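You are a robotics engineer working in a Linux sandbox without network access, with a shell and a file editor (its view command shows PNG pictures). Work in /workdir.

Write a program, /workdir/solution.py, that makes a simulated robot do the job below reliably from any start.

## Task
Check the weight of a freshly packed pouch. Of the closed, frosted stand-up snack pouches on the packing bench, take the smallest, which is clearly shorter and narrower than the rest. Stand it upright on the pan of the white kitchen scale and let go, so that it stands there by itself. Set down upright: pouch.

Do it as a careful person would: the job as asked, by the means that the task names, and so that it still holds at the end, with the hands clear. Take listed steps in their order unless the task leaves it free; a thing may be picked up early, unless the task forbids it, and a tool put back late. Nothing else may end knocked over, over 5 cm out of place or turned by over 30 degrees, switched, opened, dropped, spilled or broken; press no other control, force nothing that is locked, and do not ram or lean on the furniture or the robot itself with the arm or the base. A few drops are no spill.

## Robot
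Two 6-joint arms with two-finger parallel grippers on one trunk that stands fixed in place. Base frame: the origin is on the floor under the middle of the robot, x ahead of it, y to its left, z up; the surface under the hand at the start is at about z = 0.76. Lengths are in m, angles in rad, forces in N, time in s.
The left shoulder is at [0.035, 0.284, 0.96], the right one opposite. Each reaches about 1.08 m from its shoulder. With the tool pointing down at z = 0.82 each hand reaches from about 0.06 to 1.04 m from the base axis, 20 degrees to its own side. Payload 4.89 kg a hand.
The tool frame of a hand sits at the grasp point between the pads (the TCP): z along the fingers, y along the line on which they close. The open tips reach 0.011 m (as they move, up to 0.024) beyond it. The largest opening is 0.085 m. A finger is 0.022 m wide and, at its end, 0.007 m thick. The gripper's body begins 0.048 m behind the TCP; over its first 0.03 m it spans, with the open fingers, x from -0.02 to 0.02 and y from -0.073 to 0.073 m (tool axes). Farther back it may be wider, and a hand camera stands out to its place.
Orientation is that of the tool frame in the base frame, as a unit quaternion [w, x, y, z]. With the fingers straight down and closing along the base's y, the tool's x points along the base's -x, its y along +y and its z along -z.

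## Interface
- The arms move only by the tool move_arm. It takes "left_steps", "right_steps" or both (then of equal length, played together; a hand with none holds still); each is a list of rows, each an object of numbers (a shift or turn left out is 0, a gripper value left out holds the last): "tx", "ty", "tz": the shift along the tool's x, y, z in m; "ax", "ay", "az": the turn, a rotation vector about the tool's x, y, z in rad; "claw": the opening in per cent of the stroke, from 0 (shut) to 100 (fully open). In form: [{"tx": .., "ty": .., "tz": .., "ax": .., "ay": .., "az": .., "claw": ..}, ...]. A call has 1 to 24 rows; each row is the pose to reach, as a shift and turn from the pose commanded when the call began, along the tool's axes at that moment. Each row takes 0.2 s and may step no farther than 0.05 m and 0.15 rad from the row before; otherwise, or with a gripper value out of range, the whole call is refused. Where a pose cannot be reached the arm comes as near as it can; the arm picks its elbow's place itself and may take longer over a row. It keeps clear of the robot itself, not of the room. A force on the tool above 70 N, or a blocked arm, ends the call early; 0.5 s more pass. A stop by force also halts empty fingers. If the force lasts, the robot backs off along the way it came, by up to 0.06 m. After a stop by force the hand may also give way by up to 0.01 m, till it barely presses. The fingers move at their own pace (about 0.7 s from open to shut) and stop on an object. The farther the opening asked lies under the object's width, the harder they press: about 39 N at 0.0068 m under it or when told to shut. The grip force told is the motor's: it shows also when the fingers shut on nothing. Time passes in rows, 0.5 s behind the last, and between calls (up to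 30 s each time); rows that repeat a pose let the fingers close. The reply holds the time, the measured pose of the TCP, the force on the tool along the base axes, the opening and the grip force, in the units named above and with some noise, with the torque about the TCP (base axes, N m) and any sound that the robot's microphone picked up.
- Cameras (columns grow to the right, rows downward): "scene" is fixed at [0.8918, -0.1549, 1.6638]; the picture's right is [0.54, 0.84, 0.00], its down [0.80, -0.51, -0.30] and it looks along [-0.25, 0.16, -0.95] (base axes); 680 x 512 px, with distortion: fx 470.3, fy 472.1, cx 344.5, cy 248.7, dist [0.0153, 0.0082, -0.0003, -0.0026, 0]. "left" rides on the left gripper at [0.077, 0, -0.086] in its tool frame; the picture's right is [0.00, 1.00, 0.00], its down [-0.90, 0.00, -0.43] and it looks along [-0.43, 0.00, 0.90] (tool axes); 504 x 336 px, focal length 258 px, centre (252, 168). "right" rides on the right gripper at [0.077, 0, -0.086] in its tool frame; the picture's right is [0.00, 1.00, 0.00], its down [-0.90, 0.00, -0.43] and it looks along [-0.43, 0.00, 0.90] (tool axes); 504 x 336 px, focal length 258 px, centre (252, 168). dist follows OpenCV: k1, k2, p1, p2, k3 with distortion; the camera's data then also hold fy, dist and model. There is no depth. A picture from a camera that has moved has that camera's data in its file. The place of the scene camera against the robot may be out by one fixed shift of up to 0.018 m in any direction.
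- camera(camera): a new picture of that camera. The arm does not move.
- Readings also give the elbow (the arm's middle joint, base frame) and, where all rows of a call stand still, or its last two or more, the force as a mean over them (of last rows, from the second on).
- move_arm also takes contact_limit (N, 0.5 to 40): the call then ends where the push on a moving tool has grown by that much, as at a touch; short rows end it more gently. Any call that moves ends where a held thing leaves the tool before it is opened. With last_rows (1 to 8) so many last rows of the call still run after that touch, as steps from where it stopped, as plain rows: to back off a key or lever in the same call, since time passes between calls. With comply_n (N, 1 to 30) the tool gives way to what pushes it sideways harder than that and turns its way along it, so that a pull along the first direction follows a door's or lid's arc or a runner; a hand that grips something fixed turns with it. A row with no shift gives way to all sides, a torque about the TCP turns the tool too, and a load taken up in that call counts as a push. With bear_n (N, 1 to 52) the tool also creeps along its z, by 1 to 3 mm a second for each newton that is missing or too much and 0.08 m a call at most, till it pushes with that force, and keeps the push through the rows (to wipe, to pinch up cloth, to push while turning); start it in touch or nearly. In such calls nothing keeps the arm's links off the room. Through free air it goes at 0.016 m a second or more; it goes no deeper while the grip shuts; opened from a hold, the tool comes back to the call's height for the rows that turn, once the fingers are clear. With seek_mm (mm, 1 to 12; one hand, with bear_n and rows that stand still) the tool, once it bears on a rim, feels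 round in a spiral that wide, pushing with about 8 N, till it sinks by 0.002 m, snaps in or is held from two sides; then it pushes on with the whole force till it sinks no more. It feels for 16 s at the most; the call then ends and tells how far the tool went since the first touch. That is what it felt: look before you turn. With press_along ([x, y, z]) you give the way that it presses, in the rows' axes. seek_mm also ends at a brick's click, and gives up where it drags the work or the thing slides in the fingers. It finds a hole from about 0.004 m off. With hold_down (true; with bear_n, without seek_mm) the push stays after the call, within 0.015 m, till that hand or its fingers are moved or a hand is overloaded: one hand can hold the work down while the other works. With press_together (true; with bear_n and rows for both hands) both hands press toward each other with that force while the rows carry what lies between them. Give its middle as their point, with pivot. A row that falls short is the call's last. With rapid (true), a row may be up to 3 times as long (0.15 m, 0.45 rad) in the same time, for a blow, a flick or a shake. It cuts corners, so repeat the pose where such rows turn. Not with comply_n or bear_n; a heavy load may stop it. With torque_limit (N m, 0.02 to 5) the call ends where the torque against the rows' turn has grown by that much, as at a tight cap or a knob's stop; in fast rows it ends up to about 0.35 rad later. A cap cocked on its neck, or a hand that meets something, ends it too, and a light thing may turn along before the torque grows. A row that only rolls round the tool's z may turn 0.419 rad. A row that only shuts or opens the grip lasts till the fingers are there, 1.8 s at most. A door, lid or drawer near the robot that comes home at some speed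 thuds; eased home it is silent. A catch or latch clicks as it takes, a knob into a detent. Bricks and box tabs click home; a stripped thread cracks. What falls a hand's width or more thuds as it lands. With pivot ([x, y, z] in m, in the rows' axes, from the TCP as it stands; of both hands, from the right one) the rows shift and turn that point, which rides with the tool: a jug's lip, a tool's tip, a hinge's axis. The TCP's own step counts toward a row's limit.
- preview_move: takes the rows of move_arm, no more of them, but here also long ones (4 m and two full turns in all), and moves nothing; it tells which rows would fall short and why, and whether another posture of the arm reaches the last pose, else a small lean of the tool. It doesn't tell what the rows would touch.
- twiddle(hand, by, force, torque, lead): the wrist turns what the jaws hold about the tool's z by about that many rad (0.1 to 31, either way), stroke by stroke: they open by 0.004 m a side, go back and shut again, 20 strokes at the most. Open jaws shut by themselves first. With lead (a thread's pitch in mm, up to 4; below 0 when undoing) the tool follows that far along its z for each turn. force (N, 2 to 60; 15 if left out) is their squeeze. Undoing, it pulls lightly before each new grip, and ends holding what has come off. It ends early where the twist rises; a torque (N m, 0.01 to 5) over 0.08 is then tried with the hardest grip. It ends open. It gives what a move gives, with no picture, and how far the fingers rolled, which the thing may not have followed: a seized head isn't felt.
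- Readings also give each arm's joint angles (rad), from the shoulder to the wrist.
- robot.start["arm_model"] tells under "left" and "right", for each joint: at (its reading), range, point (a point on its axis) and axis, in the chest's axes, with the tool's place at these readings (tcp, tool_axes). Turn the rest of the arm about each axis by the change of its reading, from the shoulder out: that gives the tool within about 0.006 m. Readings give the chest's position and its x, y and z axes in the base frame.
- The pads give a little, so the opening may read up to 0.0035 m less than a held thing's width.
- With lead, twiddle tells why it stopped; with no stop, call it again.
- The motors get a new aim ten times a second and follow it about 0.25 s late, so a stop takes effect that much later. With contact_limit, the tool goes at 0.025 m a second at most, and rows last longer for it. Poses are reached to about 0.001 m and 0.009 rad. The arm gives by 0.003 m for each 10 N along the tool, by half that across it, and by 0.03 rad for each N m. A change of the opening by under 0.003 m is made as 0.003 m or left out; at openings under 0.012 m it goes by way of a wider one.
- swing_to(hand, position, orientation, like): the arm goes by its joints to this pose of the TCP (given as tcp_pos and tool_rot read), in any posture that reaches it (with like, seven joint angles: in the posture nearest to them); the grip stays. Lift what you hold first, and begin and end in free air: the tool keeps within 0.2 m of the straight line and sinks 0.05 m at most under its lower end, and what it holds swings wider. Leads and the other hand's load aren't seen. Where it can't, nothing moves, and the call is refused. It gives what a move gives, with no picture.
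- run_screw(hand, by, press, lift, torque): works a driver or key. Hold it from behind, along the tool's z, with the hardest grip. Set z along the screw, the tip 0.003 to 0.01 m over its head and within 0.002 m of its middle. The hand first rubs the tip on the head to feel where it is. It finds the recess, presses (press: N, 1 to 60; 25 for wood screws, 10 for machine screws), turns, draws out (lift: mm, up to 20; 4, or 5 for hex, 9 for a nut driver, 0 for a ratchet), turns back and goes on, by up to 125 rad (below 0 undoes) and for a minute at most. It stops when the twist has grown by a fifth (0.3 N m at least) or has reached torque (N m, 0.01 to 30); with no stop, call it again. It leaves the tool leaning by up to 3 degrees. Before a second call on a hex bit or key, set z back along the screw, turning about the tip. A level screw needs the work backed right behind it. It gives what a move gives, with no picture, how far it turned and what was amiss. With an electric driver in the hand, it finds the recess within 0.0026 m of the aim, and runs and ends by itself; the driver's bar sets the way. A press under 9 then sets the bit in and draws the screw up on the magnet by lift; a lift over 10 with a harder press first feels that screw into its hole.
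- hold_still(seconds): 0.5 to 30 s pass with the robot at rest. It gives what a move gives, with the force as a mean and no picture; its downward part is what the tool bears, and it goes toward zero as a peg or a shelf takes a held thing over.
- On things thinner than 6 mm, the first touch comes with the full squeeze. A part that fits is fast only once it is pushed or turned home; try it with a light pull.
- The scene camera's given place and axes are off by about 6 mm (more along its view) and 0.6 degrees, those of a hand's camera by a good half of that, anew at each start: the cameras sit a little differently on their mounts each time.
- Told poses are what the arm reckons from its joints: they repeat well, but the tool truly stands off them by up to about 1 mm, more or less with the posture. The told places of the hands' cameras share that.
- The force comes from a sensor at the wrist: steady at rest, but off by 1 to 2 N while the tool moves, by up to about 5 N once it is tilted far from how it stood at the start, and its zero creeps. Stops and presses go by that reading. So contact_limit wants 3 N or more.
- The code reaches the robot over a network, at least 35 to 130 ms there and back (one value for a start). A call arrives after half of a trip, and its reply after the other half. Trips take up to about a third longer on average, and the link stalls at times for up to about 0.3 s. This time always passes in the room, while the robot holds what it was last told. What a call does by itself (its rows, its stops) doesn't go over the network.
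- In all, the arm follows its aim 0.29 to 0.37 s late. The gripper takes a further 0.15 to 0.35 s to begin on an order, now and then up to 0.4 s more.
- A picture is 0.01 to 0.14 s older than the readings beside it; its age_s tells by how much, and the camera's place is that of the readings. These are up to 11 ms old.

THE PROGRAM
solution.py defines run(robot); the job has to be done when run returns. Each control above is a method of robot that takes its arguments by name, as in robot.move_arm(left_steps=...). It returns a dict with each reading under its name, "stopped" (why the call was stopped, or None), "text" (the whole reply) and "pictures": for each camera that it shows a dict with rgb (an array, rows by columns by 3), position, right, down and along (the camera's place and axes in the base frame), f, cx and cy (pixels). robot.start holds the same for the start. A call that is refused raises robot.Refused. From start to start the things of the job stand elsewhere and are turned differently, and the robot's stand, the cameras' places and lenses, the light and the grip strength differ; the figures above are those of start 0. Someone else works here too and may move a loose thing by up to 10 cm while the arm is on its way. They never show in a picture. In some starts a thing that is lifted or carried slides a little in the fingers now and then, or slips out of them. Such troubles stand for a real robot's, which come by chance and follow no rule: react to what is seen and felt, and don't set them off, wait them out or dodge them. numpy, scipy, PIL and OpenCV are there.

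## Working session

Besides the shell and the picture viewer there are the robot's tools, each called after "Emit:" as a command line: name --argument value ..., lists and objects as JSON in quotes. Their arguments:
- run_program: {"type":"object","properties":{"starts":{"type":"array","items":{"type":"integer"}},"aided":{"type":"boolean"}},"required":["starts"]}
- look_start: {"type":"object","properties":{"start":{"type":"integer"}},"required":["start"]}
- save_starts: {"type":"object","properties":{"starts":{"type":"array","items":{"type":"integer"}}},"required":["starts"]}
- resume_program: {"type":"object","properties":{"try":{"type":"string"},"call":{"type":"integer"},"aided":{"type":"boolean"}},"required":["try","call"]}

Start 0 reads:
t: 0.0
left_tcp_pos: [0.5248, 0.1965, 1.0974]
left_tool_rot: [0.0, 0.0, 1.0, 0.0]
left_wrist_force: [0.0, 0.0, 0.0]
left_moment: [0.0, 0.0, 0.0]
left_opening: 0.0852
left_gripper_force: 0.0
left_joint angles: [0.185, 0.021, 0.0, 1.667, 1.686, 1.571, 0.185]
left_elbow: [0.0671, 0.4122, 1.385]
right_tcp_pos: [0.68, -0.2614, 1.0059]
right_tool_rot: [0.0, 0.0, 1.0, 0.0]
right_wrist_force: [0.0, 0.0, 0.0]
right_moment: [0.0, 0.0, 0.0]
right_opening: 0.0852
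right_gripper_force: 0.2
right_joint angles: [0.04, 0.36, 0.0, 1.496, 1.855, 1.571, 0.04]
right_elbow: [0.2088, -0.407, 1.358]
chest position: [-0.0, -0.0001, 0.9599]
chest axes: [[1.0, -0.0002, 0.0], [0.0002, 1.0, 0.0], [0.0, 0.0, 1.0]]
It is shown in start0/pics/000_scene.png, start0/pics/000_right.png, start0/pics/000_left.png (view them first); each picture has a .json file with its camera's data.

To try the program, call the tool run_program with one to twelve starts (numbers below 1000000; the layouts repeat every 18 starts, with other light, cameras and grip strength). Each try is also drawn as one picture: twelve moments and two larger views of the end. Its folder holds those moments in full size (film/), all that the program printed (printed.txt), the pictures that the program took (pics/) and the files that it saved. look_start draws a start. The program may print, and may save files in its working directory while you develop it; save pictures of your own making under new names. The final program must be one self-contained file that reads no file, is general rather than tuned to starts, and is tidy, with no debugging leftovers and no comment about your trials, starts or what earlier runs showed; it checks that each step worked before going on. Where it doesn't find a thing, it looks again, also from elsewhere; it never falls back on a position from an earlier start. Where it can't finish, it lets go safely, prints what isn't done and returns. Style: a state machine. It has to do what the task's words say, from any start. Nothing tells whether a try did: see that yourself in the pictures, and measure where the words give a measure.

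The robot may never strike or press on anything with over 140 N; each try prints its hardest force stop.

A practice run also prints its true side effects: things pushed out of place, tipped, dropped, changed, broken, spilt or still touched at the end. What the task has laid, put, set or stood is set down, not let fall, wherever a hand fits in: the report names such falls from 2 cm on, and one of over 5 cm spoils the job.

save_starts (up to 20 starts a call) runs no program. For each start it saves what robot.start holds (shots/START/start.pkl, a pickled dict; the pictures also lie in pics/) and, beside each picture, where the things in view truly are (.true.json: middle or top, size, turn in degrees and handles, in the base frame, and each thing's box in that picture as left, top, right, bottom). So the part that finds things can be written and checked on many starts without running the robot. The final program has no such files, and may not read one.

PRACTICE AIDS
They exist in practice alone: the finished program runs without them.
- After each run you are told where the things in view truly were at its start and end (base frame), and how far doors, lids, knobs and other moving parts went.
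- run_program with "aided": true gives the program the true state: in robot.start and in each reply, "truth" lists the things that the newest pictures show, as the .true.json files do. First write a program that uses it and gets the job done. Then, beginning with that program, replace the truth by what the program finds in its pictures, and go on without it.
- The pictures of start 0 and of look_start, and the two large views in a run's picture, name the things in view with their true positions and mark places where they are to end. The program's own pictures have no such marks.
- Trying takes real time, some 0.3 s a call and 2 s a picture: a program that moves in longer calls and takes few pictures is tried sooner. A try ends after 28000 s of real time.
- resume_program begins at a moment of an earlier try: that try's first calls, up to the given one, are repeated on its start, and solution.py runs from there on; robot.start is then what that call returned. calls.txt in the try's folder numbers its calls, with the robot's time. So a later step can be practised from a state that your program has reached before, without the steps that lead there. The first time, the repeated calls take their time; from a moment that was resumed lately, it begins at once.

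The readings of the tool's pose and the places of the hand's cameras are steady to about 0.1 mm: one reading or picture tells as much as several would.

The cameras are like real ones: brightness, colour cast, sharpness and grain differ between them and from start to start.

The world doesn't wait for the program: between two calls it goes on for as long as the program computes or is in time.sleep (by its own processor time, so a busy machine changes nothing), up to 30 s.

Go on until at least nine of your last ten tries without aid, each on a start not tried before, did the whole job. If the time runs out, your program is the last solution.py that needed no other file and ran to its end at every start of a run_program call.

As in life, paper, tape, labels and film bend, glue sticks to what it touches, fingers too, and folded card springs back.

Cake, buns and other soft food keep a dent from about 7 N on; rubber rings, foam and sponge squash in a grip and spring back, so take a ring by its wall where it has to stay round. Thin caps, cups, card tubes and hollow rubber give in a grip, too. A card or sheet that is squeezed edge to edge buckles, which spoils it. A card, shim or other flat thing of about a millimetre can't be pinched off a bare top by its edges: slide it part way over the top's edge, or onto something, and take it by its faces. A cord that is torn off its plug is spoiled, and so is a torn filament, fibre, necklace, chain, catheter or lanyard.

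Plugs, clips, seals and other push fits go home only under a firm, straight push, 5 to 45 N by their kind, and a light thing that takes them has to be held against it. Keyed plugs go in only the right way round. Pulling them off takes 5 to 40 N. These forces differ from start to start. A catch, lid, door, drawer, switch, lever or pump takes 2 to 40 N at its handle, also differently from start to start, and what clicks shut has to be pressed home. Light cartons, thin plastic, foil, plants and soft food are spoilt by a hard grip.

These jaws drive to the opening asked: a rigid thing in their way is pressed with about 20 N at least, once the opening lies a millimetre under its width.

```bash
cd /workdir; ls -laR . | head -50; cat start0/pics/*.json; nproc; python3 -c "import cv2, scipy, numpy; print(cv2.__version__, scipy.__version__, numpy.__version__)"; pip list 2>/dev/null
```

```text
.:
total 16
drwxr-xr-x  4 agent agent 4096 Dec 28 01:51 .
drwxr-xr-x 22 root  root  4096 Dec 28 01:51 ..
drwxr-xr-x  2 agent agent 4096 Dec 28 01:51 pics
drwxr-xr-x  3 agent agent 4096 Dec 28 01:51 start0

./pics:
total 8
drwxr-xr-x 2 agent agent 4096 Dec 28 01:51 .
drwxr-xr-x 4 agent agent 4096 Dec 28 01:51 ..

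./start0:
total 12
drwxr-xr-x 3 agent agent 4096 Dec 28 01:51 .
drwxr-xr-x 4 agent agent 4096 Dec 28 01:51 ..
drwxr-xr-x 2 agent agent 4096 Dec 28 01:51 pics

./start0/pics:
total 1120
drwxr-xr-x 2 agent agent   4096 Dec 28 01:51 .
drwxr-xr-x 3 agent agent   4096 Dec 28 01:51 ..
-rw-r--r-- 1 agent agent    196 Jan  1  1970 000_left.json
-rw-r--r-- 1 agent agent 274656 Jan  1  1970 000_left.png
-rw-r--r-- 1 agent agent    195 Jan  1  1970 000_right.json
-rw-r--r-- 1 agent agent 234449 Jan  1  1970 000_right.png
-rw-r--r-- 1 agent agent    273 Jan  1  1970 000_scene.json
-rw-r--r-- 1 agent agent 607255 Jan  1  1970 000_scene.png
{"position": [0.4484, 0.1966, 1.183], "right": [0.0008, 1.0, -0.0004], "down": [0.9031, -0.0005, 0.4296], "along": [0.4296, -0.0008, -0.9031], "f": 258.4, "cx": 252.0, "cy": 168.0, "age_s": 0.026}{"position": [0.6028, -0.2613, 1.0925], "right": [0.0005, 1.0, -0.0], "down": [0.9027, -0.0004, 0.4303], "along": [0.4303, -0.0002, -0.9027], "f": 258.4, "cx": 252.0, "cy": 168.0, "age_s": 0.031}{"position": [0.8918, -0.1549, 1.6638], "right": [0.5395, 0.842, 0.0], "down": [0.8032, -0.5147, -0.3], "along": [-0.2526, 0.1618, -0.9539], "f": 470.3, "cx": 344.5, "cy": 248.7, "fy": 472.1, "dist": [0.0153, 0.0082, -0.0003, -0.0026, 0], "model": "radial", "age_s": 0.024}2
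4.12.0 1.16.1 2.3.5
```

View /workdir/start0/pics/000_scene.png

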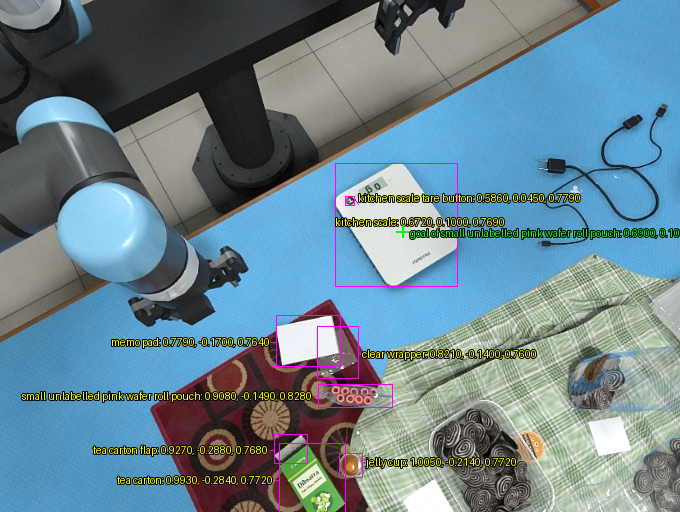

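View /workdir/start0/pics/000_right.png

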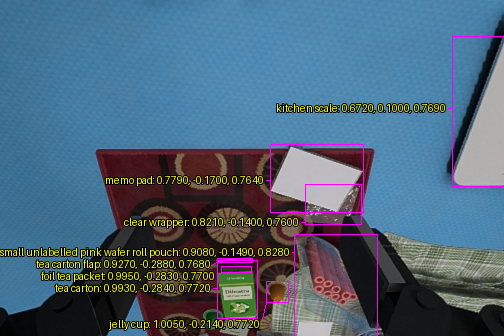

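View /workdir/start0/pics/000_left.png

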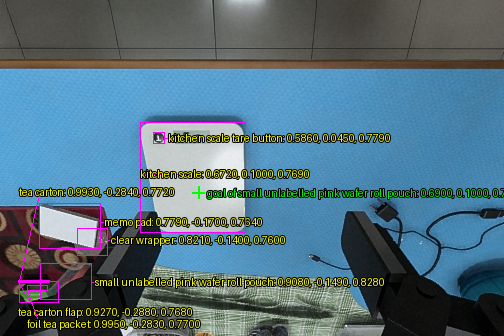

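Emit:
save_starts --starts '[0,1,2,3,4,5,6,7,8,9,10,11,12,13,14,15,16,17]'

```text
shots/0: start.pkl, pics/000_scene.true.json, pics/000_right.true.json, pics/000_left.true.json
shots/1: start.pkl, pics/000_scene.true.json, pics/000_right.true.json, pics/000_left.true.json
shots/2: start.pkl, pics/000_scene.true.json, pics/000_right.true.json, pics/000_left.true.json
shots/3: start.pkl, pics/000_scene.true.json, pics/000_right.true.json, pics/000_left.true.json
shots/4: start.pkl, pics/000_scene.true.json, pics/000_right.true.json, pics/000_left.true.json
shots/5: start.pkl, pics/000_scene.true.json, pics/000_right.true.json, pics/000_left.true.json
shots/6: start.pkl, pics/000_scene.true.json, pics/000_right.true.json, pics/000_left.true.json
shots/7: start.pkl, pics/000_scene.true.json, pics/000_right.true.json, pics/000_left.true.json
shots/8: start.pkl, pics/000_scene.true.json, pics/000_right.true.json, pics/000_left.true.json
shots/9: start.pkl, pics/000_scene.true.json, pics/000_right.true.json, pics/000_left.true.json
shots/10: start.pkl, pics/000_scene.true.json, pics/000_right.true.json, pics/000_left.true.json
shots/11: start.pkl, pics/000_scene.true.json, pics/000_right.true.json, pics/000_left.true.json
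shots/12: start.pkl, pics/000_scene.true.json, pics/000_right.true.json, pics/000_left.true.json
shots/13: start.pkl, pics/000_scene.true.json, pics/000_right.true.json, pics/000_left.true.json
shots/14: start.pkl, pics/000_scene.true.json, pics/000_right.true.json, pics/000_left.true.json
shots/15: start.pkl, pics/000_scene.true.json, pics/000_right.true.json, pics/000_left.true.json
shots/16: start.pkl, pics/000_scene.true.json, pics/000_right.true.json, pics/000_left.true.json
shots/17: start.pkl, pics/000_scene.true.json, pics/000_right.true.json, pics/000_left.true.json
```

```bash
cd /workdir; ls shots/0 shots/0/pics; cat shots/0/pics/000_scene.true.json; echo; python3 -c "
import pickle
d=pickle.load(open('shots/0/start.pkl','rb'))
for k,v in d.items():
    if k=='pictures':
        for c,p in v.items(): print(c,{a:(b if a!='rgb' else b.shape) for a,b in p.items()})
    else: print(k,repr(v))
"
python3 -c "
import cv2,numpy as np
for g in range(3):
    ims=[]
    for s in range(g*6,g*6+6):
        im=cv2.imread(f'shots/{s}/pics/000_scene.png'); cv2.putText(im,str(s),(10,30),0,1,(0,0,255),2); ims.append(im)
    cv2.imwrite(f'pics/m{g}.png',np.vstack([np.hstack(ims[:3]),np.hstack(ims[3:])]))
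"
```

```text
shots/0:
pics
start.pkl

shots/0/pics:
000_left.json
000_left.png
000_left.true.json
000_right.json
000_right.png
000_right.true.json
000_scene.json
000_scene.png
000_scene.true.json
{"time_s": 0.0, "things": [{"name": "small unlabelled pink wafer roll pouch", "centre": [0.908, -0.149, 0.828], "size": [0.123, 0.036, 0.135], "yaw": -125.0, "tilt": 1, "foot_top_z": [0.76, 0.896], "box": [318, 384, 392, 407]}, {"name": "kitchen scale pan", "top": [0.69, 0.1, 0.778], "size": [0.146, 0.14], "yaw": -90.0}, {"name": "memo pad", "centre": [0.779, -0.17, 0.764], "size": [0.108, 0.074, 0.008], "yaw": -110.0, "tilt": 0, "foot_top_z": [0.76, 0.769], "box": [276, 315, 340, 366]}, {"name": "clear wrapper", "centre": [0.821, -0.14, 0.76], "corners": [[0.862, -0.109, 0.76], [0.788, -0.101, 0.76], [0.78, -0.17, 0.76], [0.855, -0.178, 0.76]], "top_z": 0.761, "own_corners": [[0.788, -0.101, 0.76], [0.78, -0.17, 0.76], [0.855, -0.178, 0.76], [0.862, -0.109, 0.76]], "lies_open": 1.0, "box": [317, 326, 358, 378]}, {"name": "tea carton flap", "centre": [0.927, -0.288, 0.768], "moves": "turns", "axis": [0.07, -1.0, 0.0], "pivot": [0.937, -0.288, 0.761], "now": 52.0, "shut_open": [0.0, 88.0], "box": [274, 434, 307, 463]}, {"name": "kitchen scale tare button", "centre": [0.586, 0.045, 0.779], "handles": [[0.586, 0.045, 0.781]], "moves": "slides", "axis": [0.0, 0.0, -1.0], "now": -0.0, "shut_open": [0.0, 0.002], "box": [345, 196, 354, 205]}, {"name": "kitchen scale", "centre": [0.672, 0.1, 0.769], "size": [0.17, 0.22, 0.018], "yaw": -90.0, "tilt": 0, "foot_top_z": [0.76, 0.778], "box": [335, 163, 457, 286]}, {"name": "foil tea packet", "centre": [0.995, -0.283, 0.77], "size": [0.05, 0.098, 0.017], "yaw": 94.0, "tilt": 0, "foot_top_z": [0.761, 0.778]}, {"name": "tea carton", "centre":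 [0.993, -0.284, 0.772], "size": [0.058, 0.112, 0.024], "yaw": 94.0, "tilt": 0, "foot_top_z": [0.76, 0.784], "box": [279, 443, 345, 513]}, {"name": "jelly cup", "centre": [1.005, -0.214, 0.772], "size": [0.035, 0.035, 0.023], "yaw": -90.0, "tilt": 2, "foot_top_z": [0.76, 0.785], "box": [339, 453, 362, 477]}]}
stopped None
text 't: 0.0\nleft_tcp_pos: [0.5248, 0.1965, 1.0974]\nleft_tool_rot: [0.0, 0.0, 1.0, 0.0]\nleft_wrist_force: [0.0, 0.0, 0.0]\nleft_moment: [0.0, 0.0, 0.0]\nleft_opening: 0.0852\nleft_gripper_force: 0.0\nleft_joint angles: [0.185, 0.021, 0.0, 1.667, 1.686, 1.571, 0.185]\nleft_elbow: [0.0671, 0.4122, 1.385]\nright_tcp_pos: [0.68, -0.2614, 1.0059]\nright_tool_rot: [0.0, 0.0, 1.0, 0.0]\nright_wrist_force: [0.0, 0.0, 0.0]\nright_moment: [0.0, 0.0, 0.0]\nright_opening: 0.0852\nright_gripper_force: 0.2\nright_joint angles: [0.04, 0.36, 0.0, 1.496, 1.855, 1.571, 0.04]\nright_elbow: [0.2088, -0.407, 1.358]\nchest position: [-0.0, -0.0001, 0.9599]\nchest axes: [[1.0, -0.0002, 0.0], [0.0002, 1.0, 0.0], [0.0, 0.0, 1.0]]'
t 0.0
left_tcp_pos [0.5248, 0.1965, 1.0974]
left_tool_rot [0.0, 0.0, 1.0, 0.0]
left_wrist_force [0.0, 0.0, 0.0]
left_moment [0.0, 0.0, 0.0]
left_opening 0.0852
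left_gripper_force 0.0
left_joint angles [0.185, 0.021, 0.0, 1.667, 1.686, 1.571, 0.185]
left_elbow [0.0671, 0.4122, 1.385]
right_tcp_pos [0.68, -0.2614, 1.0059]
right_tool_rot [0.0, 0.0, 1.0, 0.0]
right_wrist_force [0.0, 0.0, 0.0]
right_moment [0.0, 0.0, 0.0]
right_opening 0.0852
right_gripper_force 0.2
right_joint angles [0.04, 0.36, 0.0, 1.496, 1.855, 1.571, 0.04]
right_elbow [0.2088, -0.407, 1.358]
chest position [-0.0, -0.0001, 0.9599]
chest axes [[1.0, -0.0002, 0.0], [0.0002, 1.0, 0.0], [0.0, 0.0, 1.0]]
scene {'position': array([ 0.8918, -0.1549,  1.6638]), 'right': array([0.5395, 0.842 , 0.    ]), 'down': array([ 0.8032, -0.5147, -0.3   ]), 'along': array([-0.2526,  0.1618, -0.9539]), 'f': 470.3, 'cx': 344.5, 'cy': 248.7, 'fy': 472.1, 'dist': array([ 0.0153,  0.0082, -0.0003, -0.0026,  0.    ]), 'model': 'radial', 'age_s': 0.024, 'rgb': (512, 680, 3)}
right {'position': array([ 0.6028, -0.2613,  1.0925]), 'right': array([ 5.e-04,  1.e+00, -0.e+00]), 'down': array([ 9.027e-01, -4.000e-04,  4.303e-01]), 'along': array([ 4.303e-01, -2.000e-04, -9.027e-01]), 'f': 258.4, 'cx': 252.0, 'cy': 168.0, 'age_s': 0.031, 'rgb': (336, 504, 3)}
left {'position': array([0.4484, 0.1966, 1.183 ]), 'right': array([ 8.e-04,  1.e+00, -4.e-04]), 'down': array([ 9.031e-01, -5.000e-04,  4.296e-01]), 'along': array([ 4.296e-01, -8.000e-04, -9.031e-01]), 'f': 258.4, 'cx': 252.0, 'cy': 168.0, 'age_s': 0.026, 'rgb': (336, 504, 3)}
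arm_model {'left': {'at': [0.18483, 0.02025, 0.0, 1.66661, 1.68634, 1.57062, 0.18448], 'range': [[-2.96706, 2.96706], [-1.65806, 1.95477], [0.0, 0.0], [0.03491, 2.86234], [-1.15192, 4.76475], [-2.96706, 2.96706], [-3.05433, 3.05433]], 'point': [[0.06, 0.42, 0.0], [0.0346, 0.2843, 0.0], [0.0346, 0.2843, 0.0], [0.0672, 0.4115, 0.4249], [0.4499, 0.34, 0.3795], [0.4266, 0.2152, 0.3795], [0.5248, 0.1968, 0.2794]], 'axis': [[0.0, 0.0, -1.0], [0.1837, 0.983, 0.0], [0.0, 0.0, 0.0], [0.1837, 0.983, 0.0], [-0.1837, -0.983, 0.0], [0.983, -0.1837, -0.0006], [0.0006, 0.0, 1.0]], 'slides': [False, False, False, False, False, False, False], 'tcp': [0.5247, 0.1968, 0.1374], 'tool_axes': [[-1.0, 0.0004, 0.0006], [0.0004, 1.0, 0.0], [-0.0006, 0.0, -1.0]]}, 'right': {'at': [0.03962, 0.35971, 0.0, 1.49522, 1.85511, 1.5708, 0.03997], 'range': [[-2.96706, 2.96706], [-1.65806, 1.95477], [0.0, 0.0], [0.03491, 2.86234], [-1.15192, 4.76475], [-2.96706, 2.96706], [-3.05433, 3.05433]], 'point': [[0.06, -0.42, 0.0], [0.0545, -0.2821, 0.0], [0.0545, -0.2821, 0.0], [0.2092, -0.4071, 0.3978], [0.5852, -0.3922, 0.288], [0.5802, -0.2653, 0.288], [0.6801, -0.2613, 0.188]], 'axis': [[0.0, 0.0, 1.0], [-0.0396, 0.9992, 0.0], [0.0, 0.0, 0.0], [-0.0396, 0.9992, 0.0], [0.0396, -0.9992, 0.0], [-0.9992, -0.0396, -0.0003], [0.0003, 0.0, -1.0]], 'slides': [False, False, False, False, False, False, False], 'tcp': [0.6801, -0.2613, 0.0459], 'tool_axes': [[-1.0, 0.0004, -0.0003], [0.0004, 1.0, 0.0], [0.0003, 0.0, -1.0]]}}
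```

View /workdir/pics/m0.png

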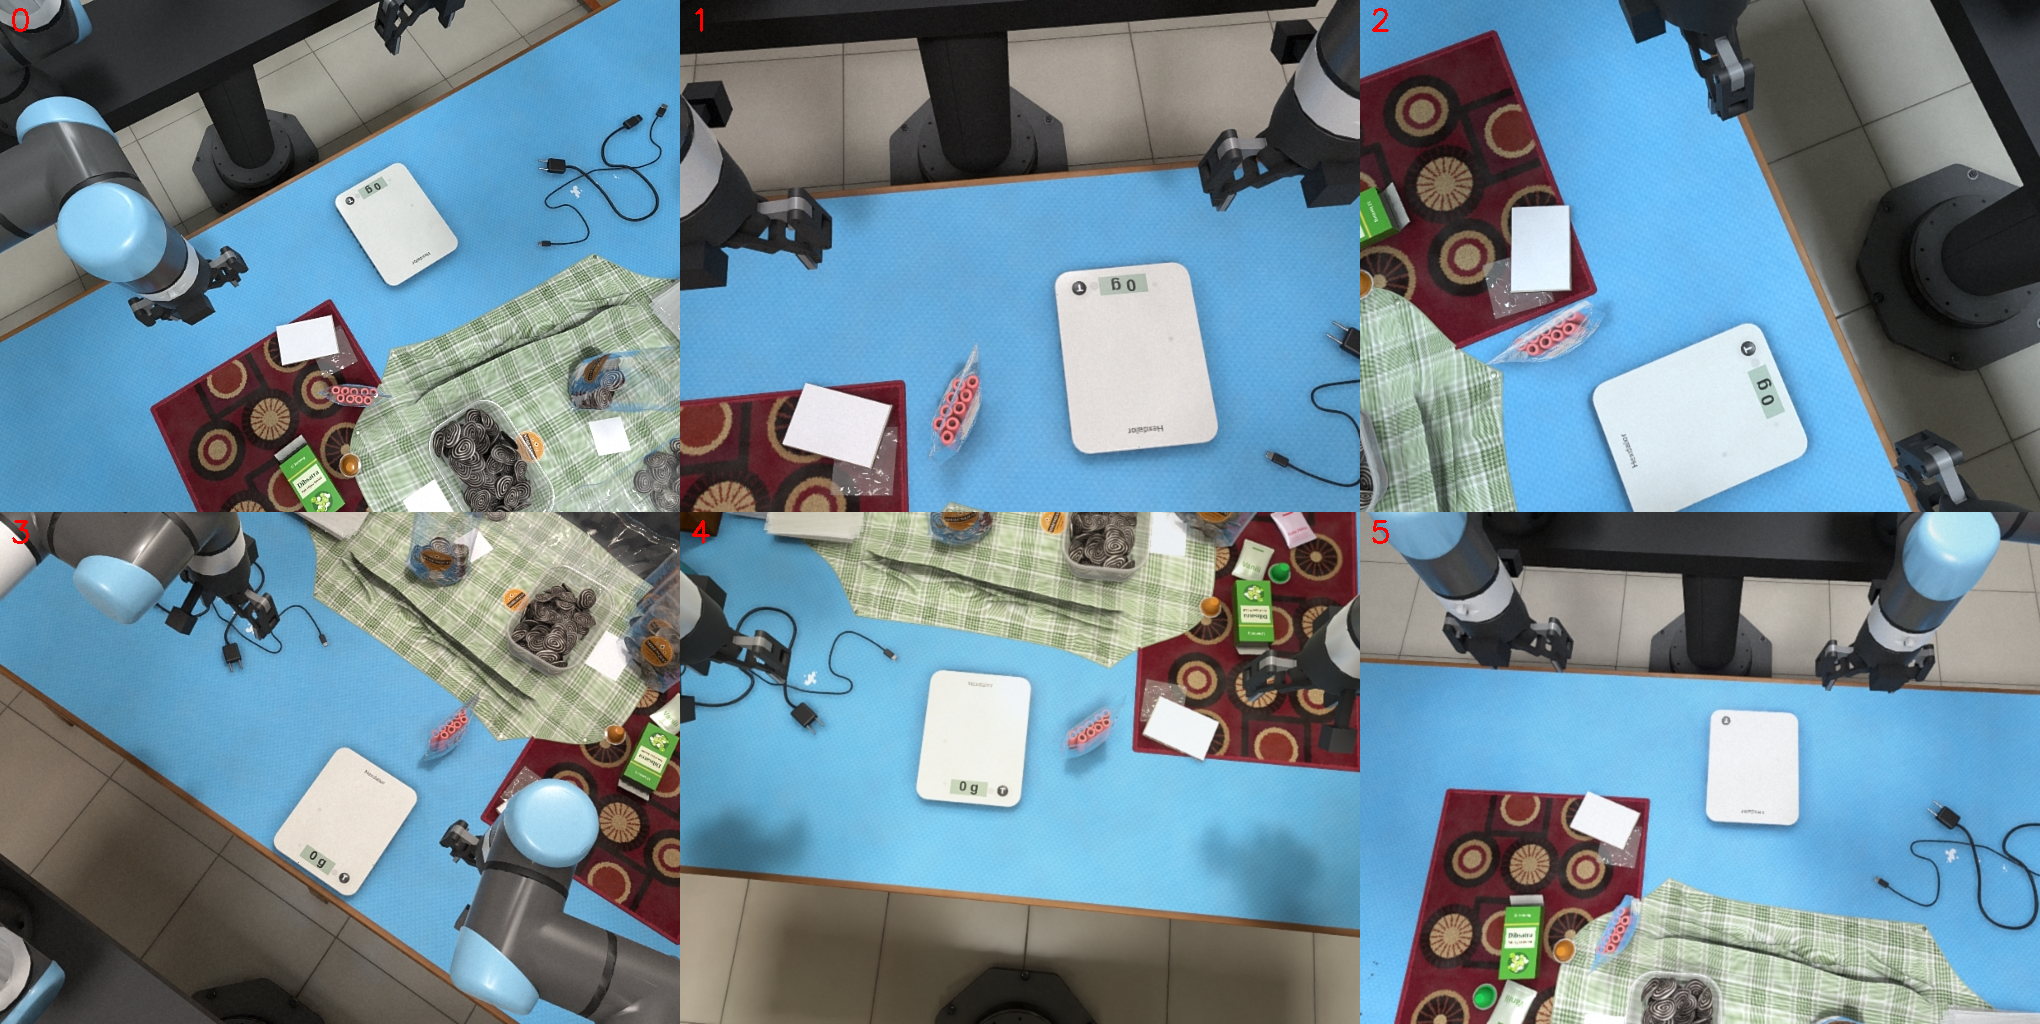

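View /workdir/pics/m1.png

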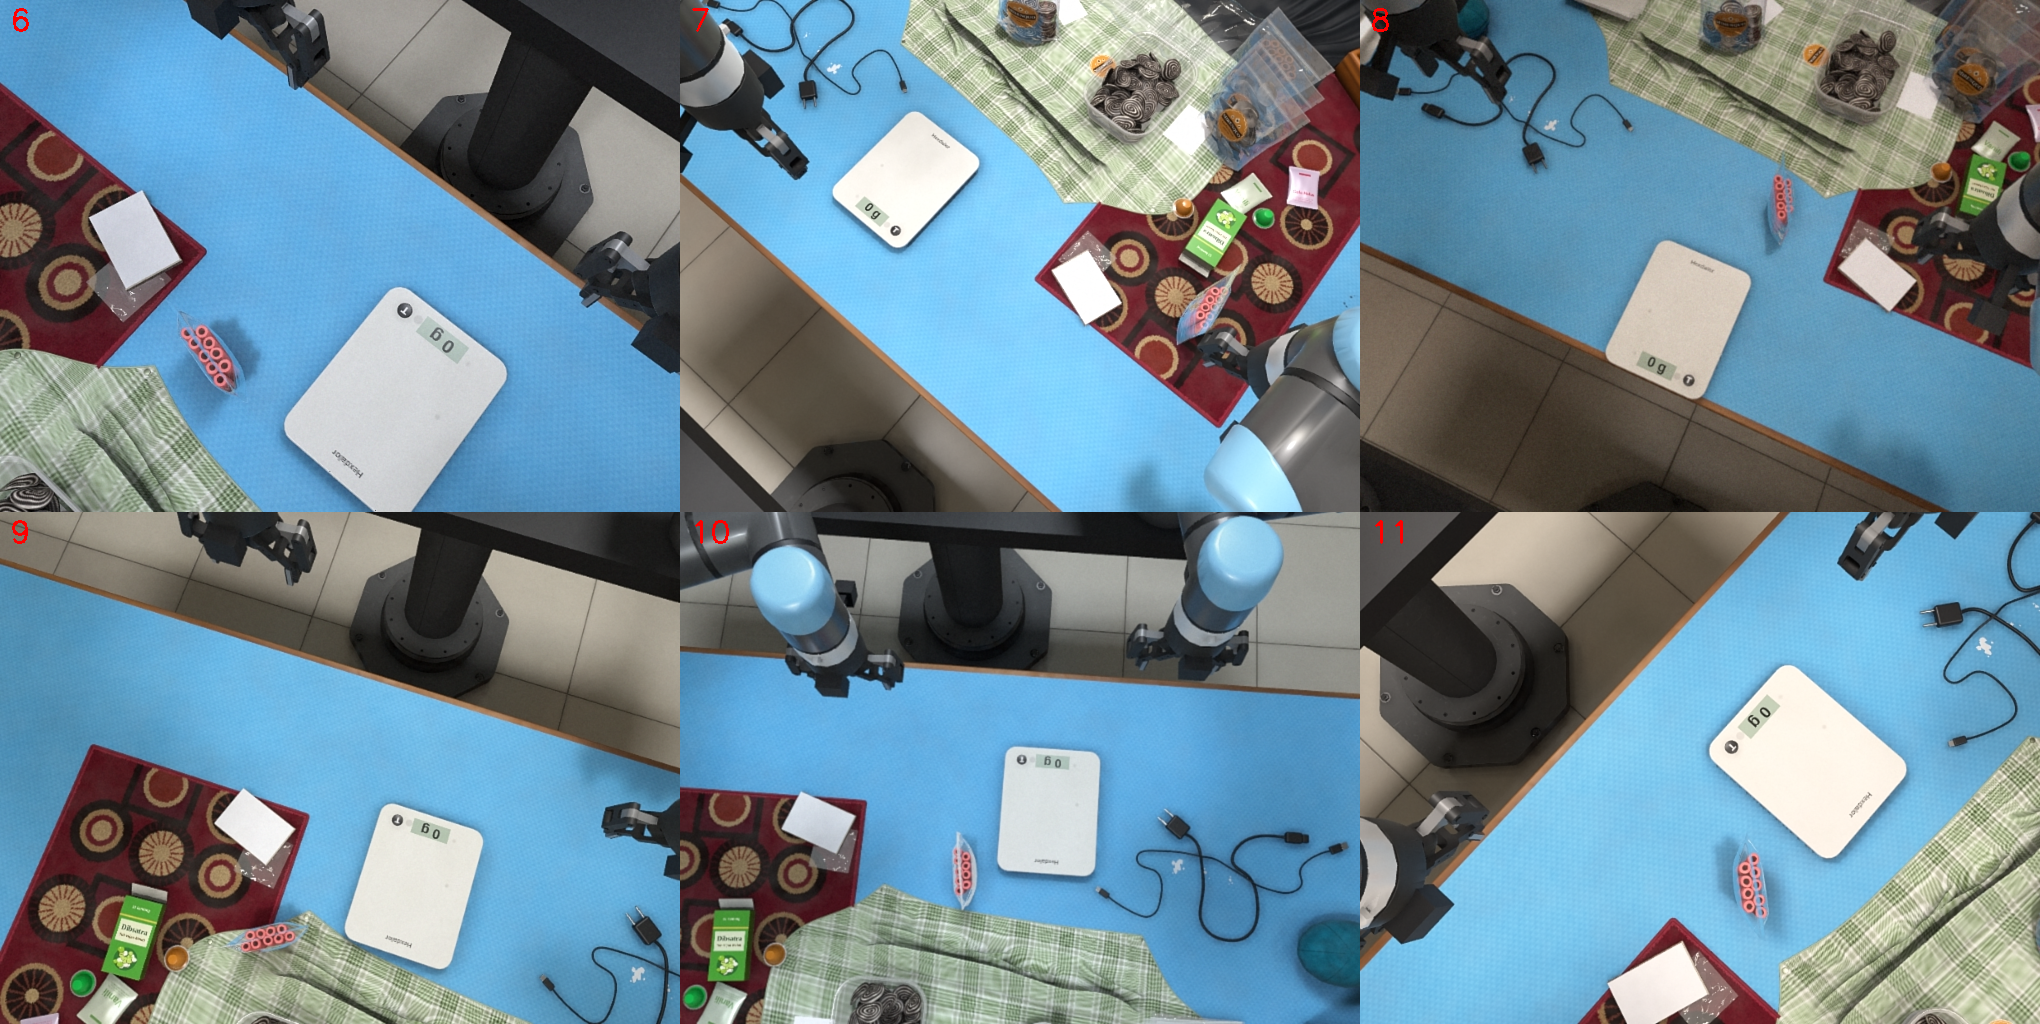

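View /workdir/pics/m2.png

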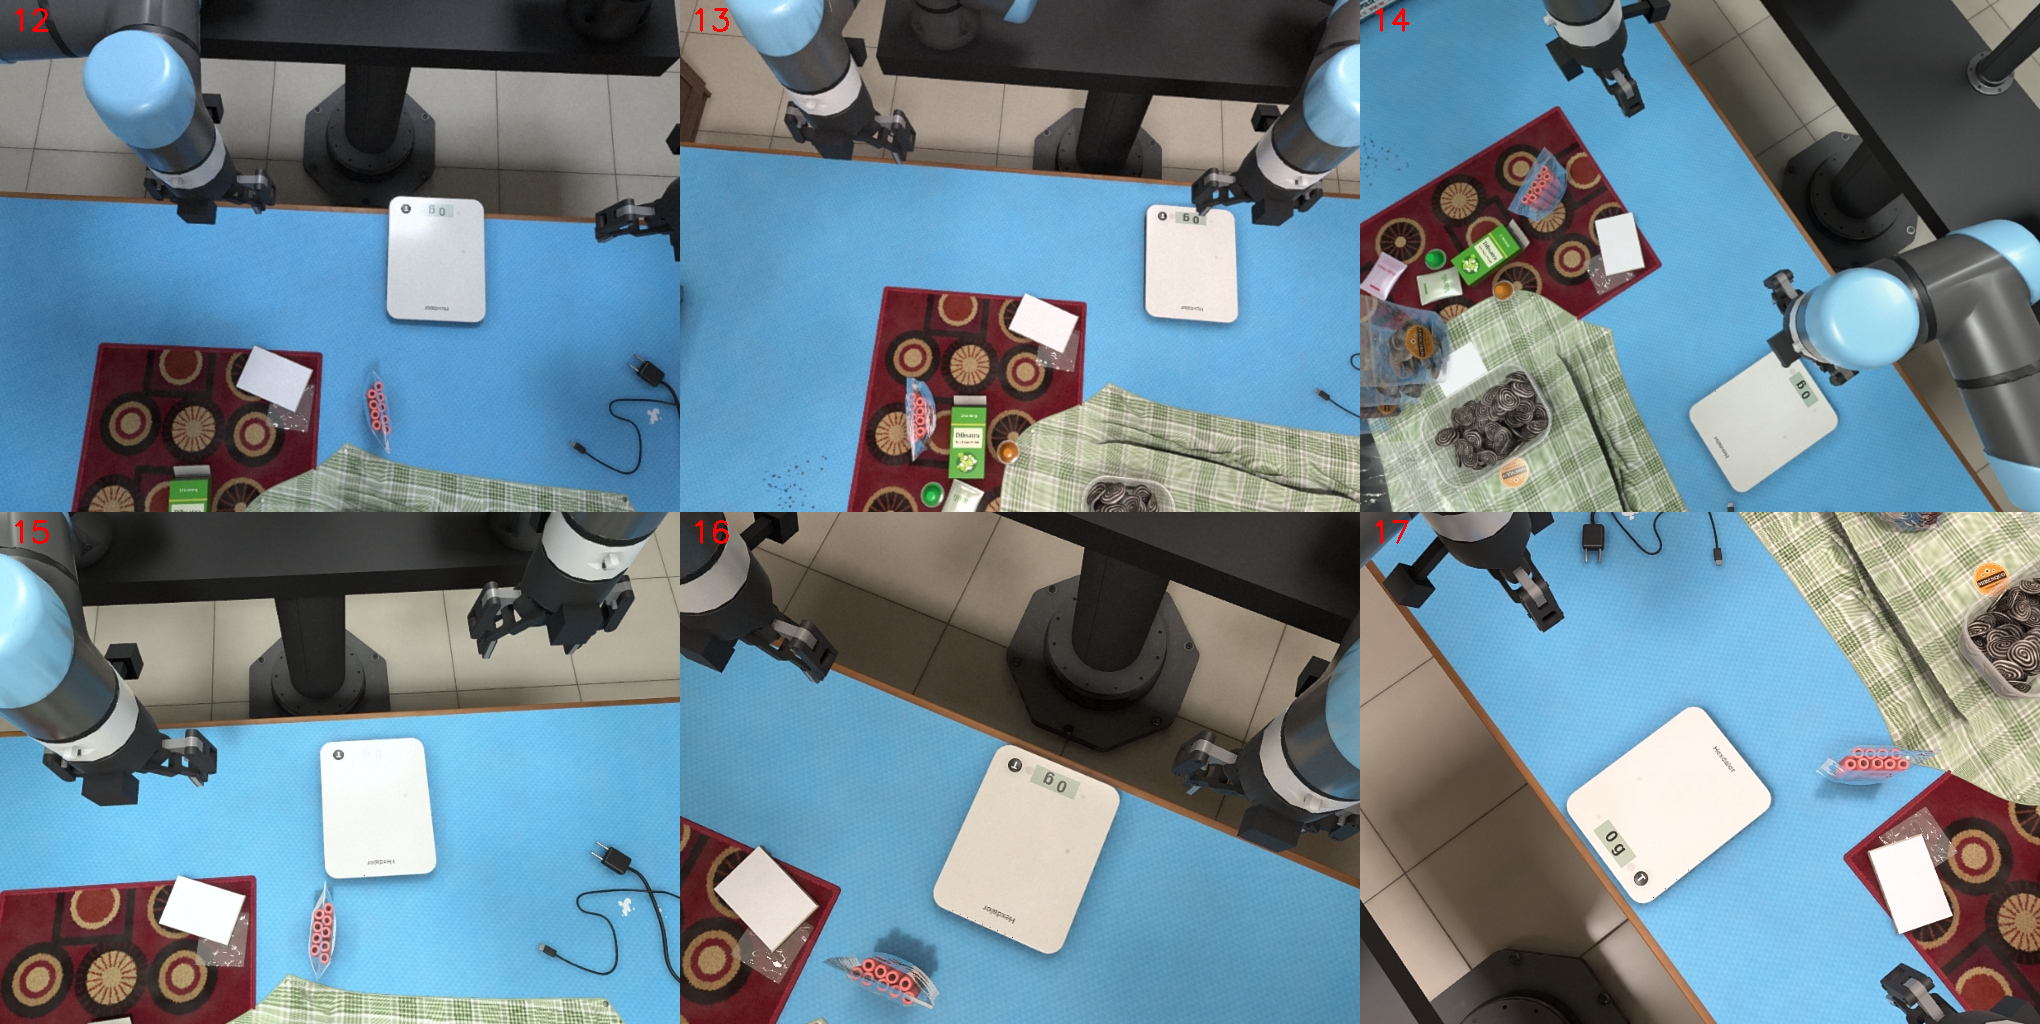

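```bash
cd /workdir; python3 -c "
import json,pickle
names=set()
for s in range(18):
    T={}
    for c in ['scene','left','right']:
        for t in json.load(open(f'shots/{s}/pics/000_{c}.true.json'))['things']:
            T.setdefault(t['name'],t); names.add(t['name'])
    d=pickle.load(open(f'shots/{s}/start.pkl','rb'))
    print(s,d['left_tcp_pos'],d['right_tcp_pos'],d['left_tool_rot'],d['right_tool_rot'],d['chest position'],d['pictures']['scene']['position'],d['pictures']['scene']['f'],d['pictures']['scene']['rgb'].shape,d['pictures']['left']['f'])
    for n,t in T.items():
        if 'pouch' in n or n in('kitchen scale','kitchen scale pan'): print('    ',n,{k:v for k,v in t.items() if k not in('name','box')})
print(names)
"
```

```text
0 [0.5248, 0.1965, 1.0974] [0.68, -0.2614, 1.0059] [0.0, 0.0, 1.0, 0.0] [0.0, 0.0, 1.0, 0.0] [-0.0, -0.0001, 0.9599] [ 0.8918 -0.1549  1.6638] 470.3 (512, 680, 3) 258.4
     small unlabelled pink wafer roll pouch {'centre': [0.908, -0.149, 0.828], 'size': [0.123, 0.036, 0.135], 'yaw': -125.0, 'tilt': 1, 'foot_top_z': [0.76, 0.896]}
     kitchen scale pan {'top': [0.69, 0.1, 0.778], 'size': [0.146, 0.14], 'yaw': -90.0}
     kitchen scale {'centre': [0.672, 0.1, 0.769], 'size': [0.17, 0.22, 0.018], 'yaw': -90.0, 'tilt': 0, 'foot_top_z': [0.76, 0.778]}
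1 [0.6107, 0.279, 1.051] [0.6362, -0.1625, 1.0659] [0.001, 0.001, 1.0, 0.0] [0.0, 0.0, 1.0, 0.0] [-0.0, -0.0001, 0.9601] [0.8583 0.0292 1.595 ] 688.6 (512, 680, 3) 258.4
     small unlabelled pink wafer roll pouch {'centre': [0.732, -0.026, 0.827], 'size': [0.123, 0.036, 0.135], 'yaw': 151.0, 'tilt': 0, 'foot_top_z': [0.76, 0.895]}
     kitchen scale pan {'top': [0.698, 0.185, 0.778], 'size': [0.146, 0.14], 'yaw': -90.0}
     kitchen scale {'centre': [0.68, 0.185, 0.769], 'size': [0.17, 0.22, 0.018], 'yaw': -90.0, 'tilt': 0, 'foot_top_z': [0.76, 0.778]}
2 [0.5338, 0.1708, 1.095] [0.5552, -0.2336, 1.1046] [0.001, 0.0, 1.0, 0.0] [0.0, 0.0, 1.0, 0.0] [0.0001, -0.0001, 0.96] [0.6448 0.0198 1.6481] 699.5 (512, 680, 3) 258.4
     small unlabelled pink wafer roll pouch {'centre': [0.795, -0.104, 0.827], 'size': [0.123, 0.036, 0.135], 'yaw': 9.0, 'tilt': 0, 'foot_top_z': [0.76, 0.895]}
     kitchen scale pan {'top': [0.692, 0.05, 0.778], 'size': [0.146, 0.14], 'yaw': -90.0}
     kitchen scale {'centre': [0.674, 0.05, 0.769], 'size': [0.17, 0.22, 0.018], 'yaw': -90.0, 'tilt': 0, 'foot_top_z': [0.76, 0.778]}
3 [0.6365, 0.2927, 1.1036] [0.5296, -0.1845, 1.092] [0.0, 0.0, 1.0, 0.0] [0.0, 0.0, 1.0, 0.0] [-0.0001, 0.0001, 0.9602] [ 0.3254 -0.1335  1.9694] 699.5 (512, 680, 3) 258.4
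     small unlabelled pink wafer roll pouch {'centre': [0.769, -0.017, 0.827], 'size': [0.123, 0.036, 0.135], 'yaw': 165.0, 'tilt': 0, 'foot_top_z': [0.76, 0.895]}
     kitchen scale pan {'top': [0.566, 0.05, 0.778], 'size': [0.146, 0.14], 'yaw': -90.0}
     kitchen scale {'centre': [0.548, 0.05, 0.769], 'size': [0.17, 0.22, 0.018], 'yaw': -90.0, 'tilt': 0, 'foot_top_z': [0.76, 0.778]}
4 [0.6678, 0.3746, 1.0497] [0.7031, -0.2831, 1.0347] [0.0, 0.001, 1.0, 0.0] [0.001, 0.0, 1.0, 0.0] [0.0001, -0.0001, 0.9602] [0.4329 0.017  1.7079] 577.9 (512, 680, 3) 258.4
     small unlabelled pink wafer roll pouch {'centre': [0.693, -0.062, 0.827], 'size': [0.123, 0.036, 0.135], 'yaw': 129.0, 'tilt': 0, 'foot_top_z': [0.76, 0.895]}
     kitchen scale pan {'top': [0.698, 0.122, 0.778], 'size': [0.146, 0.14], 'yaw': -90.0}
     kitchen scale {'centre': [0.68, 0.122, 0.769], 'size': [0.17, 0.22, 0.018], 'yaw': -90.0, 'tilt': 0, 'foot_top_z': [0.76, 0.778]}
5 [0.5562, 0.232, 1.0173] [0.5678, -0.2418, 1.0561] [0.0, 0.0, 1.0, 0.0] [0.0, 0.0, 1.0, 0.0] [-0.0, -0.0001, 0.9601] [0.9074 0.0082 1.6837] 499.4 (512, 680, 3) 258.4
     small unlabelled pink wafer roll pouch {'centre': [0.921, -0.118, 0.828], 'size': [0.123, 0.036, 0.135], 'yaw': -23.0, 'tilt': 0, 'foot_top_z': [0.761, 0.896]}
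     kitchen scale pan {'top': [0.631, 0.1, 0.778], 'size': [0.146, 0.14], 'yaw': -90.0}
     kitchen scale {'centre': [0.613, 0.1, 0.769], 'size': [0.17, 0.22, 0.018], 'yaw': -90.0, 'tilt': 0, 'foot_top_z': [0.76, 0.778]}
6 [0.5395, 0.274, 1.0073] [0.542, -0.1432, 1.0209] [0.0, 0.0, 1.0, 0.0] [0.0, 0.0, 1.0, 0.0] [0.0001, 0.0, 0.9601] [0.7834 0.1662 1.5975] 699.5 (512, 680, 3) 258.4
     small unlabelled pink wafer roll pouch {'centre': [0.777, -0.033, 0.827], 'size': [0.123, 0.036, 0.135], 'yaw': 76.0, 'tilt': 0, 'foot_top_z': [0.76, 0.895]}
     kitchen scale pan {'top': [0.698, 0.149, 0.778], 'size': [0.146, 0.14], 'yaw': -90.0}
     kitchen scale {'centre': [0.68, 0.149, 0.769], 'size': [0.17, 0.22, 0.018], 'yaw': -90.0, 'tilt': 0, 'foot_top_z': [0.76, 0.778]}
7 [0.5383, 0.266, 1.07] [0.6893, -0.3493, 1.0135] [0.0, 0.0, 1.0, 0.0] [0.0, -0.001, 1.0, -0.001] [0.0002, -0.0, 0.96] [ 0.4699 -0.1631  1.7145] 567.7 (512, 680, 3) 258.4
     small unlabelled pink wafer roll pouch {'centre': [0.81, -0.289, 0.828], 'size': [0.123, 0.036, 0.135], 'yaw': 6.0, 'tilt': 0, 'foot_top_z': [0.76, 0.895]}
     kitchen scale pan {'top': [0.698, 0.247, 0.778], 'size': [0.146, 0.14], 'yaw': -90.0}
     kitchen scale {'centre': [0.68, 0.247, 0.769], 'size': [0.17, 0.22, 0.018], 'yaw': -90.0, 'tilt': 0, 'foot_top_z': [0.76, 0.778]}
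8 [0.6262, 0.4091, 1.1057] [0.6558, -0.2079, 1.07] [0.0, 0.0, 1.0, 0.0] [0.0, 0.0, 1.0, 0.0] [-0.0001, -0.0001, 0.9601] [ 0.3673 -0.0327  1.6902] 578.8 (512, 680, 3) 258.4
     small unlabelled pink wafer roll pouch {'centre': [0.761, 0.019, 0.827], 'size': [0.123, 0.036, 0.135], 'yaw': -155.0, 'tilt': 0, 'foot_top_z': [0.76, 0.895]}
     kitchen scale pan {'top': [0.549, 0.1, 0.778], 'size': [0.146, 0.14], 'yaw': -90.0}
     kitchen scale {'centre': [0.531, 0.1, 0.769], 'size': [0.17, 0.22, 0.018], 'yaw': -90.0, 'tilt': 0, 'foot_top_z': [0.76, 0.778]}
9 [0.6658, 0.3331, 1.0053] [0.5181, -0.2134, 1.1089] [0.0, 0.0, 1.0, 0.0] [0.001, 0.0, 1.0, 0.001] [0.0001, 0.0, 0.96] [0.846  0.0023 1.7577] 619.4 (512, 680, 3) 258.4
     small unlabelled pink wafer roll pouch {'centre': [0.926, -0.084, 0.83], 'size': [0.123, 0.036, 0.135], 'yaw': 120.0, 'tilt': 4, 'foot_top_z': [0.761, 0.898]}
     kitchen scale pan {'top': [0.805, 0.1, 0.778], 'size': [0.146, 0.14], 'yaw': -90.0}
     kitchen scale {'centre': [0.787, 0.1, 0.769], 'size': [0.17, 0.22, 0.018], 'yaw': -90.0, 'tilt': 0, 'foot_top_z': [0.76, 0.778]}
10 [0.5178, 0.3811, 1.1031] [0.5571, -0.0584, 1.0591] [-0.001, 0.0, 1.0, 0.0] [0.0, 0.0, 1.0, 0.0] [-0.0001, -0.0, 0.96] [0.8664 0.1913 2.0081] 699.5 (512, 680, 3) 258.4
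     small unlabelled pink wafer roll pouch {'centre': [0.801, 0.096, 0.828], 'size': [0.123, 0.036, 0.135], 'yaw': 7.0, 'tilt': 1, 'foot_top_z': [0.76, 0.896]}
     kitchen scale pan {'top': [0.698, 0.233, 0.778], 'size': [0.146, 0.14], 'yaw': -90.0}
     kitchen scale {'centre': [0.68, 0.233, 0.769], 'size': [0.17, 0.22, 0.018], 'yaw': -90.0, 'tilt': 0, 'foot_top_z': [0.76, 0.778]}
11 [0.642, 0.3814, 1.0619] [0.5473, -0.1214, 1.0752] [0.0, 0.0, 1.0, 0.0] [0.001, 0.001, 1.0, 0.0] [0.0, -0.0001, 0.9599] [0.7165 0.048  1.6751] 683.5 (512, 680, 3) 258.4
     small unlabelled pink wafer roll pouch {'centre': [0.777, 0.055, 0.827], 'size': [0.123, 0.036, 0.135], 'yaw': 139.0, 'tilt': 0, 'foot_top_z': [0.76, 0.895]}
     kitchen scale pan {'top': [0.748, 0.228, 0.778], 'size': [0.146, 0.14], 'yaw': -90.0}
     kitchen scale {'centre': [0.73, 0.228, 0.769], 'size': [0.17, 0.22, 0.018], 'yaw': -90.0, 'tilt': 0, 'foot_top_z': [0.76, 0.778]}
12 [0.5809, 0.3096, 1.0321] [0.5573, -0.221, 1.0132] [0.0, 0.0, 1.0, 0.0] [0.0, 0.0, 1.0, 0.0] [-0.0001, -0.0, 0.96] [ 0.7568 -0.0389  1.6546] 506.8 (512, 680, 3) 258.4
     small unlabelled pink wafer roll pouch {'centre': [0.813, 0.0, 0.827], 'size': [0.123, 0.036, 0.135], 'yaw': -168.0, 'tilt': 0, 'foot_top_z': [0.76, 0.895]}
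     kitchen scale pan {'top': [0.58, 0.1, 0.778], 'size': [0.146, 0.14], 'yaw': -90.0}
     kitchen scale {'centre': [0.562, 0.1, 0.769], 'size': [0.17, 0.22, 0.018], 'yaw': -90.0, 'tilt': 0, 'foot_top_z': [0.76, 0.778]}
13 [0.5553, 0.0743, 1.0722] [0.5294, -0.4316, 1.107] [0.0, 0.0, 1.0, 0.0] [0.001, 0.0, 1.0, 0.0] [0.0, -0.0, 0.96] [ 0.8488 -0.1878  1.7689] 545.7 (512, 680, 3) 258.4
     small unlabelled pink wafer roll pouch {'centre': [0.861, -0.363, 0.828], 'size': [0.123, 0.036, 0.135], 'yaw': 11.0, 'tilt': 0, 'foot_top_z': [0.76, 0.895]}
     kitchen scale pan {'top': [0.561, 0.1, 0.778], 'size': [0.146, 0.14], 'yaw': -90.0}
     kitchen scale {'centre': [0.543, 0.1, 0.769], 'size': [0.17, 0.22, 0.018], 'yaw': -90.0, 'tilt': 0, 'foot_top_z': [0.76, 0.778]}
14 [0.5325, 0.1733, 1.0763] [0.5593, -0.2365, 1.0852] [0.0, 0.001, 1.0, 0.0] [0.0, 0.001, 1.0, 0.0] [-0.0002, 0.0, 0.96] [0.6484 0.1302 1.7625] 543.4 (512, 680, 3) 258.4
     small unlabelled pink wafer roll pouch {'centre': [0.743, -0.267, 0.828], 'size': [0.123, 0.036, 0.135], 'yaw': 27.0, 'tilt': 0, 'foot_top_z': [0.76, 0.895]}
     kitchen scale pan {'top': [0.648, 0.286, 0.778], 'size': [0.146, 0.14], 'yaw': -90.0}
     kitchen scale {'centre': [0.63, 0.286, 0.769], 'size': [0.17, 0.22, 0.018], 'yaw': -90.0, 'tilt': 0, 'foot_top_z': [0.76, 0.778]}
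15 [0.4982, 0.2561, 1.0858] [0.6172, -0.1521, 1.0537] [0.0, 0.0, 1.0, 0.0] [0.0, 0.0, 1.0, 0.0] [-0.0002, 0.0, 0.9601] [0.8168 0.0343 1.609 ] 537.8 (512, 680, 3) 258.4
     small unlabelled pink wafer roll pouch {'centre': [0.773, 0.009, 0.828], 'size': [0.123, 0.036, 0.135], 'yaw': 172.0, 'tilt': 1, 'foot_top_z': [0.76, 0.896]}
     kitchen scale pan {'top': [0.605, 0.1, 0.778], 'size': [0.146, 0.14], 'yaw': -90.0}
     kitchen scale {'centre': [0.587, 0.1, 0.769], 'size': [0.17, 0.22, 0.018], 'yaw': -90.0, 'tilt': 0, 'foot_top_z': [0.76, 0.778]}
16 [0.5138, 0.2221, 1.0213] [0.5513, -0.2324, 1.0151] [0.0, -0.002, 1.0, -0.001] [0.0, 0.0, 1.0, -0.001] [-0.0, 0.0001, 0.9599] [0.7076 0.094  1.6186] 677.8 (512, 680, 3) 258.4
     small unlabelled pink wafer roll pouch {'centre': [0.797, -0.03, 0.827], 'size': [0.123, 0.036, 0.135], 'yaw': 89.0, 'tilt': 0, 'foot_top_z': [0.76, 0.895]}
     kitchen scale pan {'top': [0.614, 0.05, 0.778], 'size': [0.146, 0.14], 'yaw': -90.0}
     kitchen scale {'centre': [0.596, 0.05, 0.769], 'size': [0.17, 0.22, 0.018], 'yaw': -90.0, 'tilt': 0, 'foot_top_z': [0.76, 0.778]}
17 [0.5502, 0.3811, 1.0142] [0.5936, -0.1909, 1.0147] [0.0, 0.0, 1.0, 0.0] [0.0, 0.0, 1.0, 0.0] [0.0001, -0.0, 0.96] [0.5024 0.0093 1.6606] 699.5 (512, 680, 3) 258.4
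     small unlabelled pink wafer roll pouch {'centre': [0.777, 0.028, 0.827], 'size': [0.123, 0.036, 0.135], 'yaw': -39.0, 'tilt': 0, 'foot_top_z': [0.76, 0.895]}
     kitchen scale pan {'top': [0.568, 0.15, 0.778], 'size': [0.146, 0.14], 'yaw': -90.0}
     kitchen scale {'centre': [0.55, 0.15, 0.769], 'size': [0.17, 0.22, 0.018], 'yaw': -90.0, 'tilt': 0, 'foot_top_z': [0.76, 0.778]}
{'kitchen scale pan', 'foil tea packet', 'clear wrapper', 'tea carton flap', 'tea carton', 'small unlabelled pink wafer roll pouch', 'charging cable plug', 'mains lead plug', 'charging cable', 'charging cable tip', 'memo pad', 'kitchen scale tare button', 'mains lead', 'mains lead connector', 'jelly cup', 'kitchen scale'}
```

```bash
cd /workdir; python3 -c "
import cv2,numpy as np,json
ims=[]
for s in range(18):
    im=cv2.imread(f'shots/{s}/pics/000_scene.png')
    t=[t for t in json.load(open(f'shots/{s}/pics/000_scene.true.json'))['things'] if 'pouch' in t['name']][0]
    b=t['box']; cx,cy=(b[0]+b[2])//2,(b[1]+b[3])//2
    im=cv2.copyMakeBorder(im,80,80,80,80,0)
    c=cv2.resize(im[cy+5:cy+155,cx+5:cx+155],(330,330),interpolation=cv2.INTER_CUBIC); cv2.putText(c,str(s),(10,30),0,1,(0,0,255),2); ims.append(c)
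cv2.imwrite('pics/crop.png',np.vstack([np.hstack(ims[i*6:i*6+6]) for i in range(3)]))
ims=[]
for s in range(16):
    im=cv2.imread(f'shots/{s}/pics/000_right.png'); cv2.putText(im,str(s),(10,30),0,1,(0,0,255),2); ims.append(im)
cv2.imwrite('pics/right.png',np.vstack([np.hstack(ims[i*4:i*4+4]) for i in range(4)]))
"
```

```text
(no output)
```

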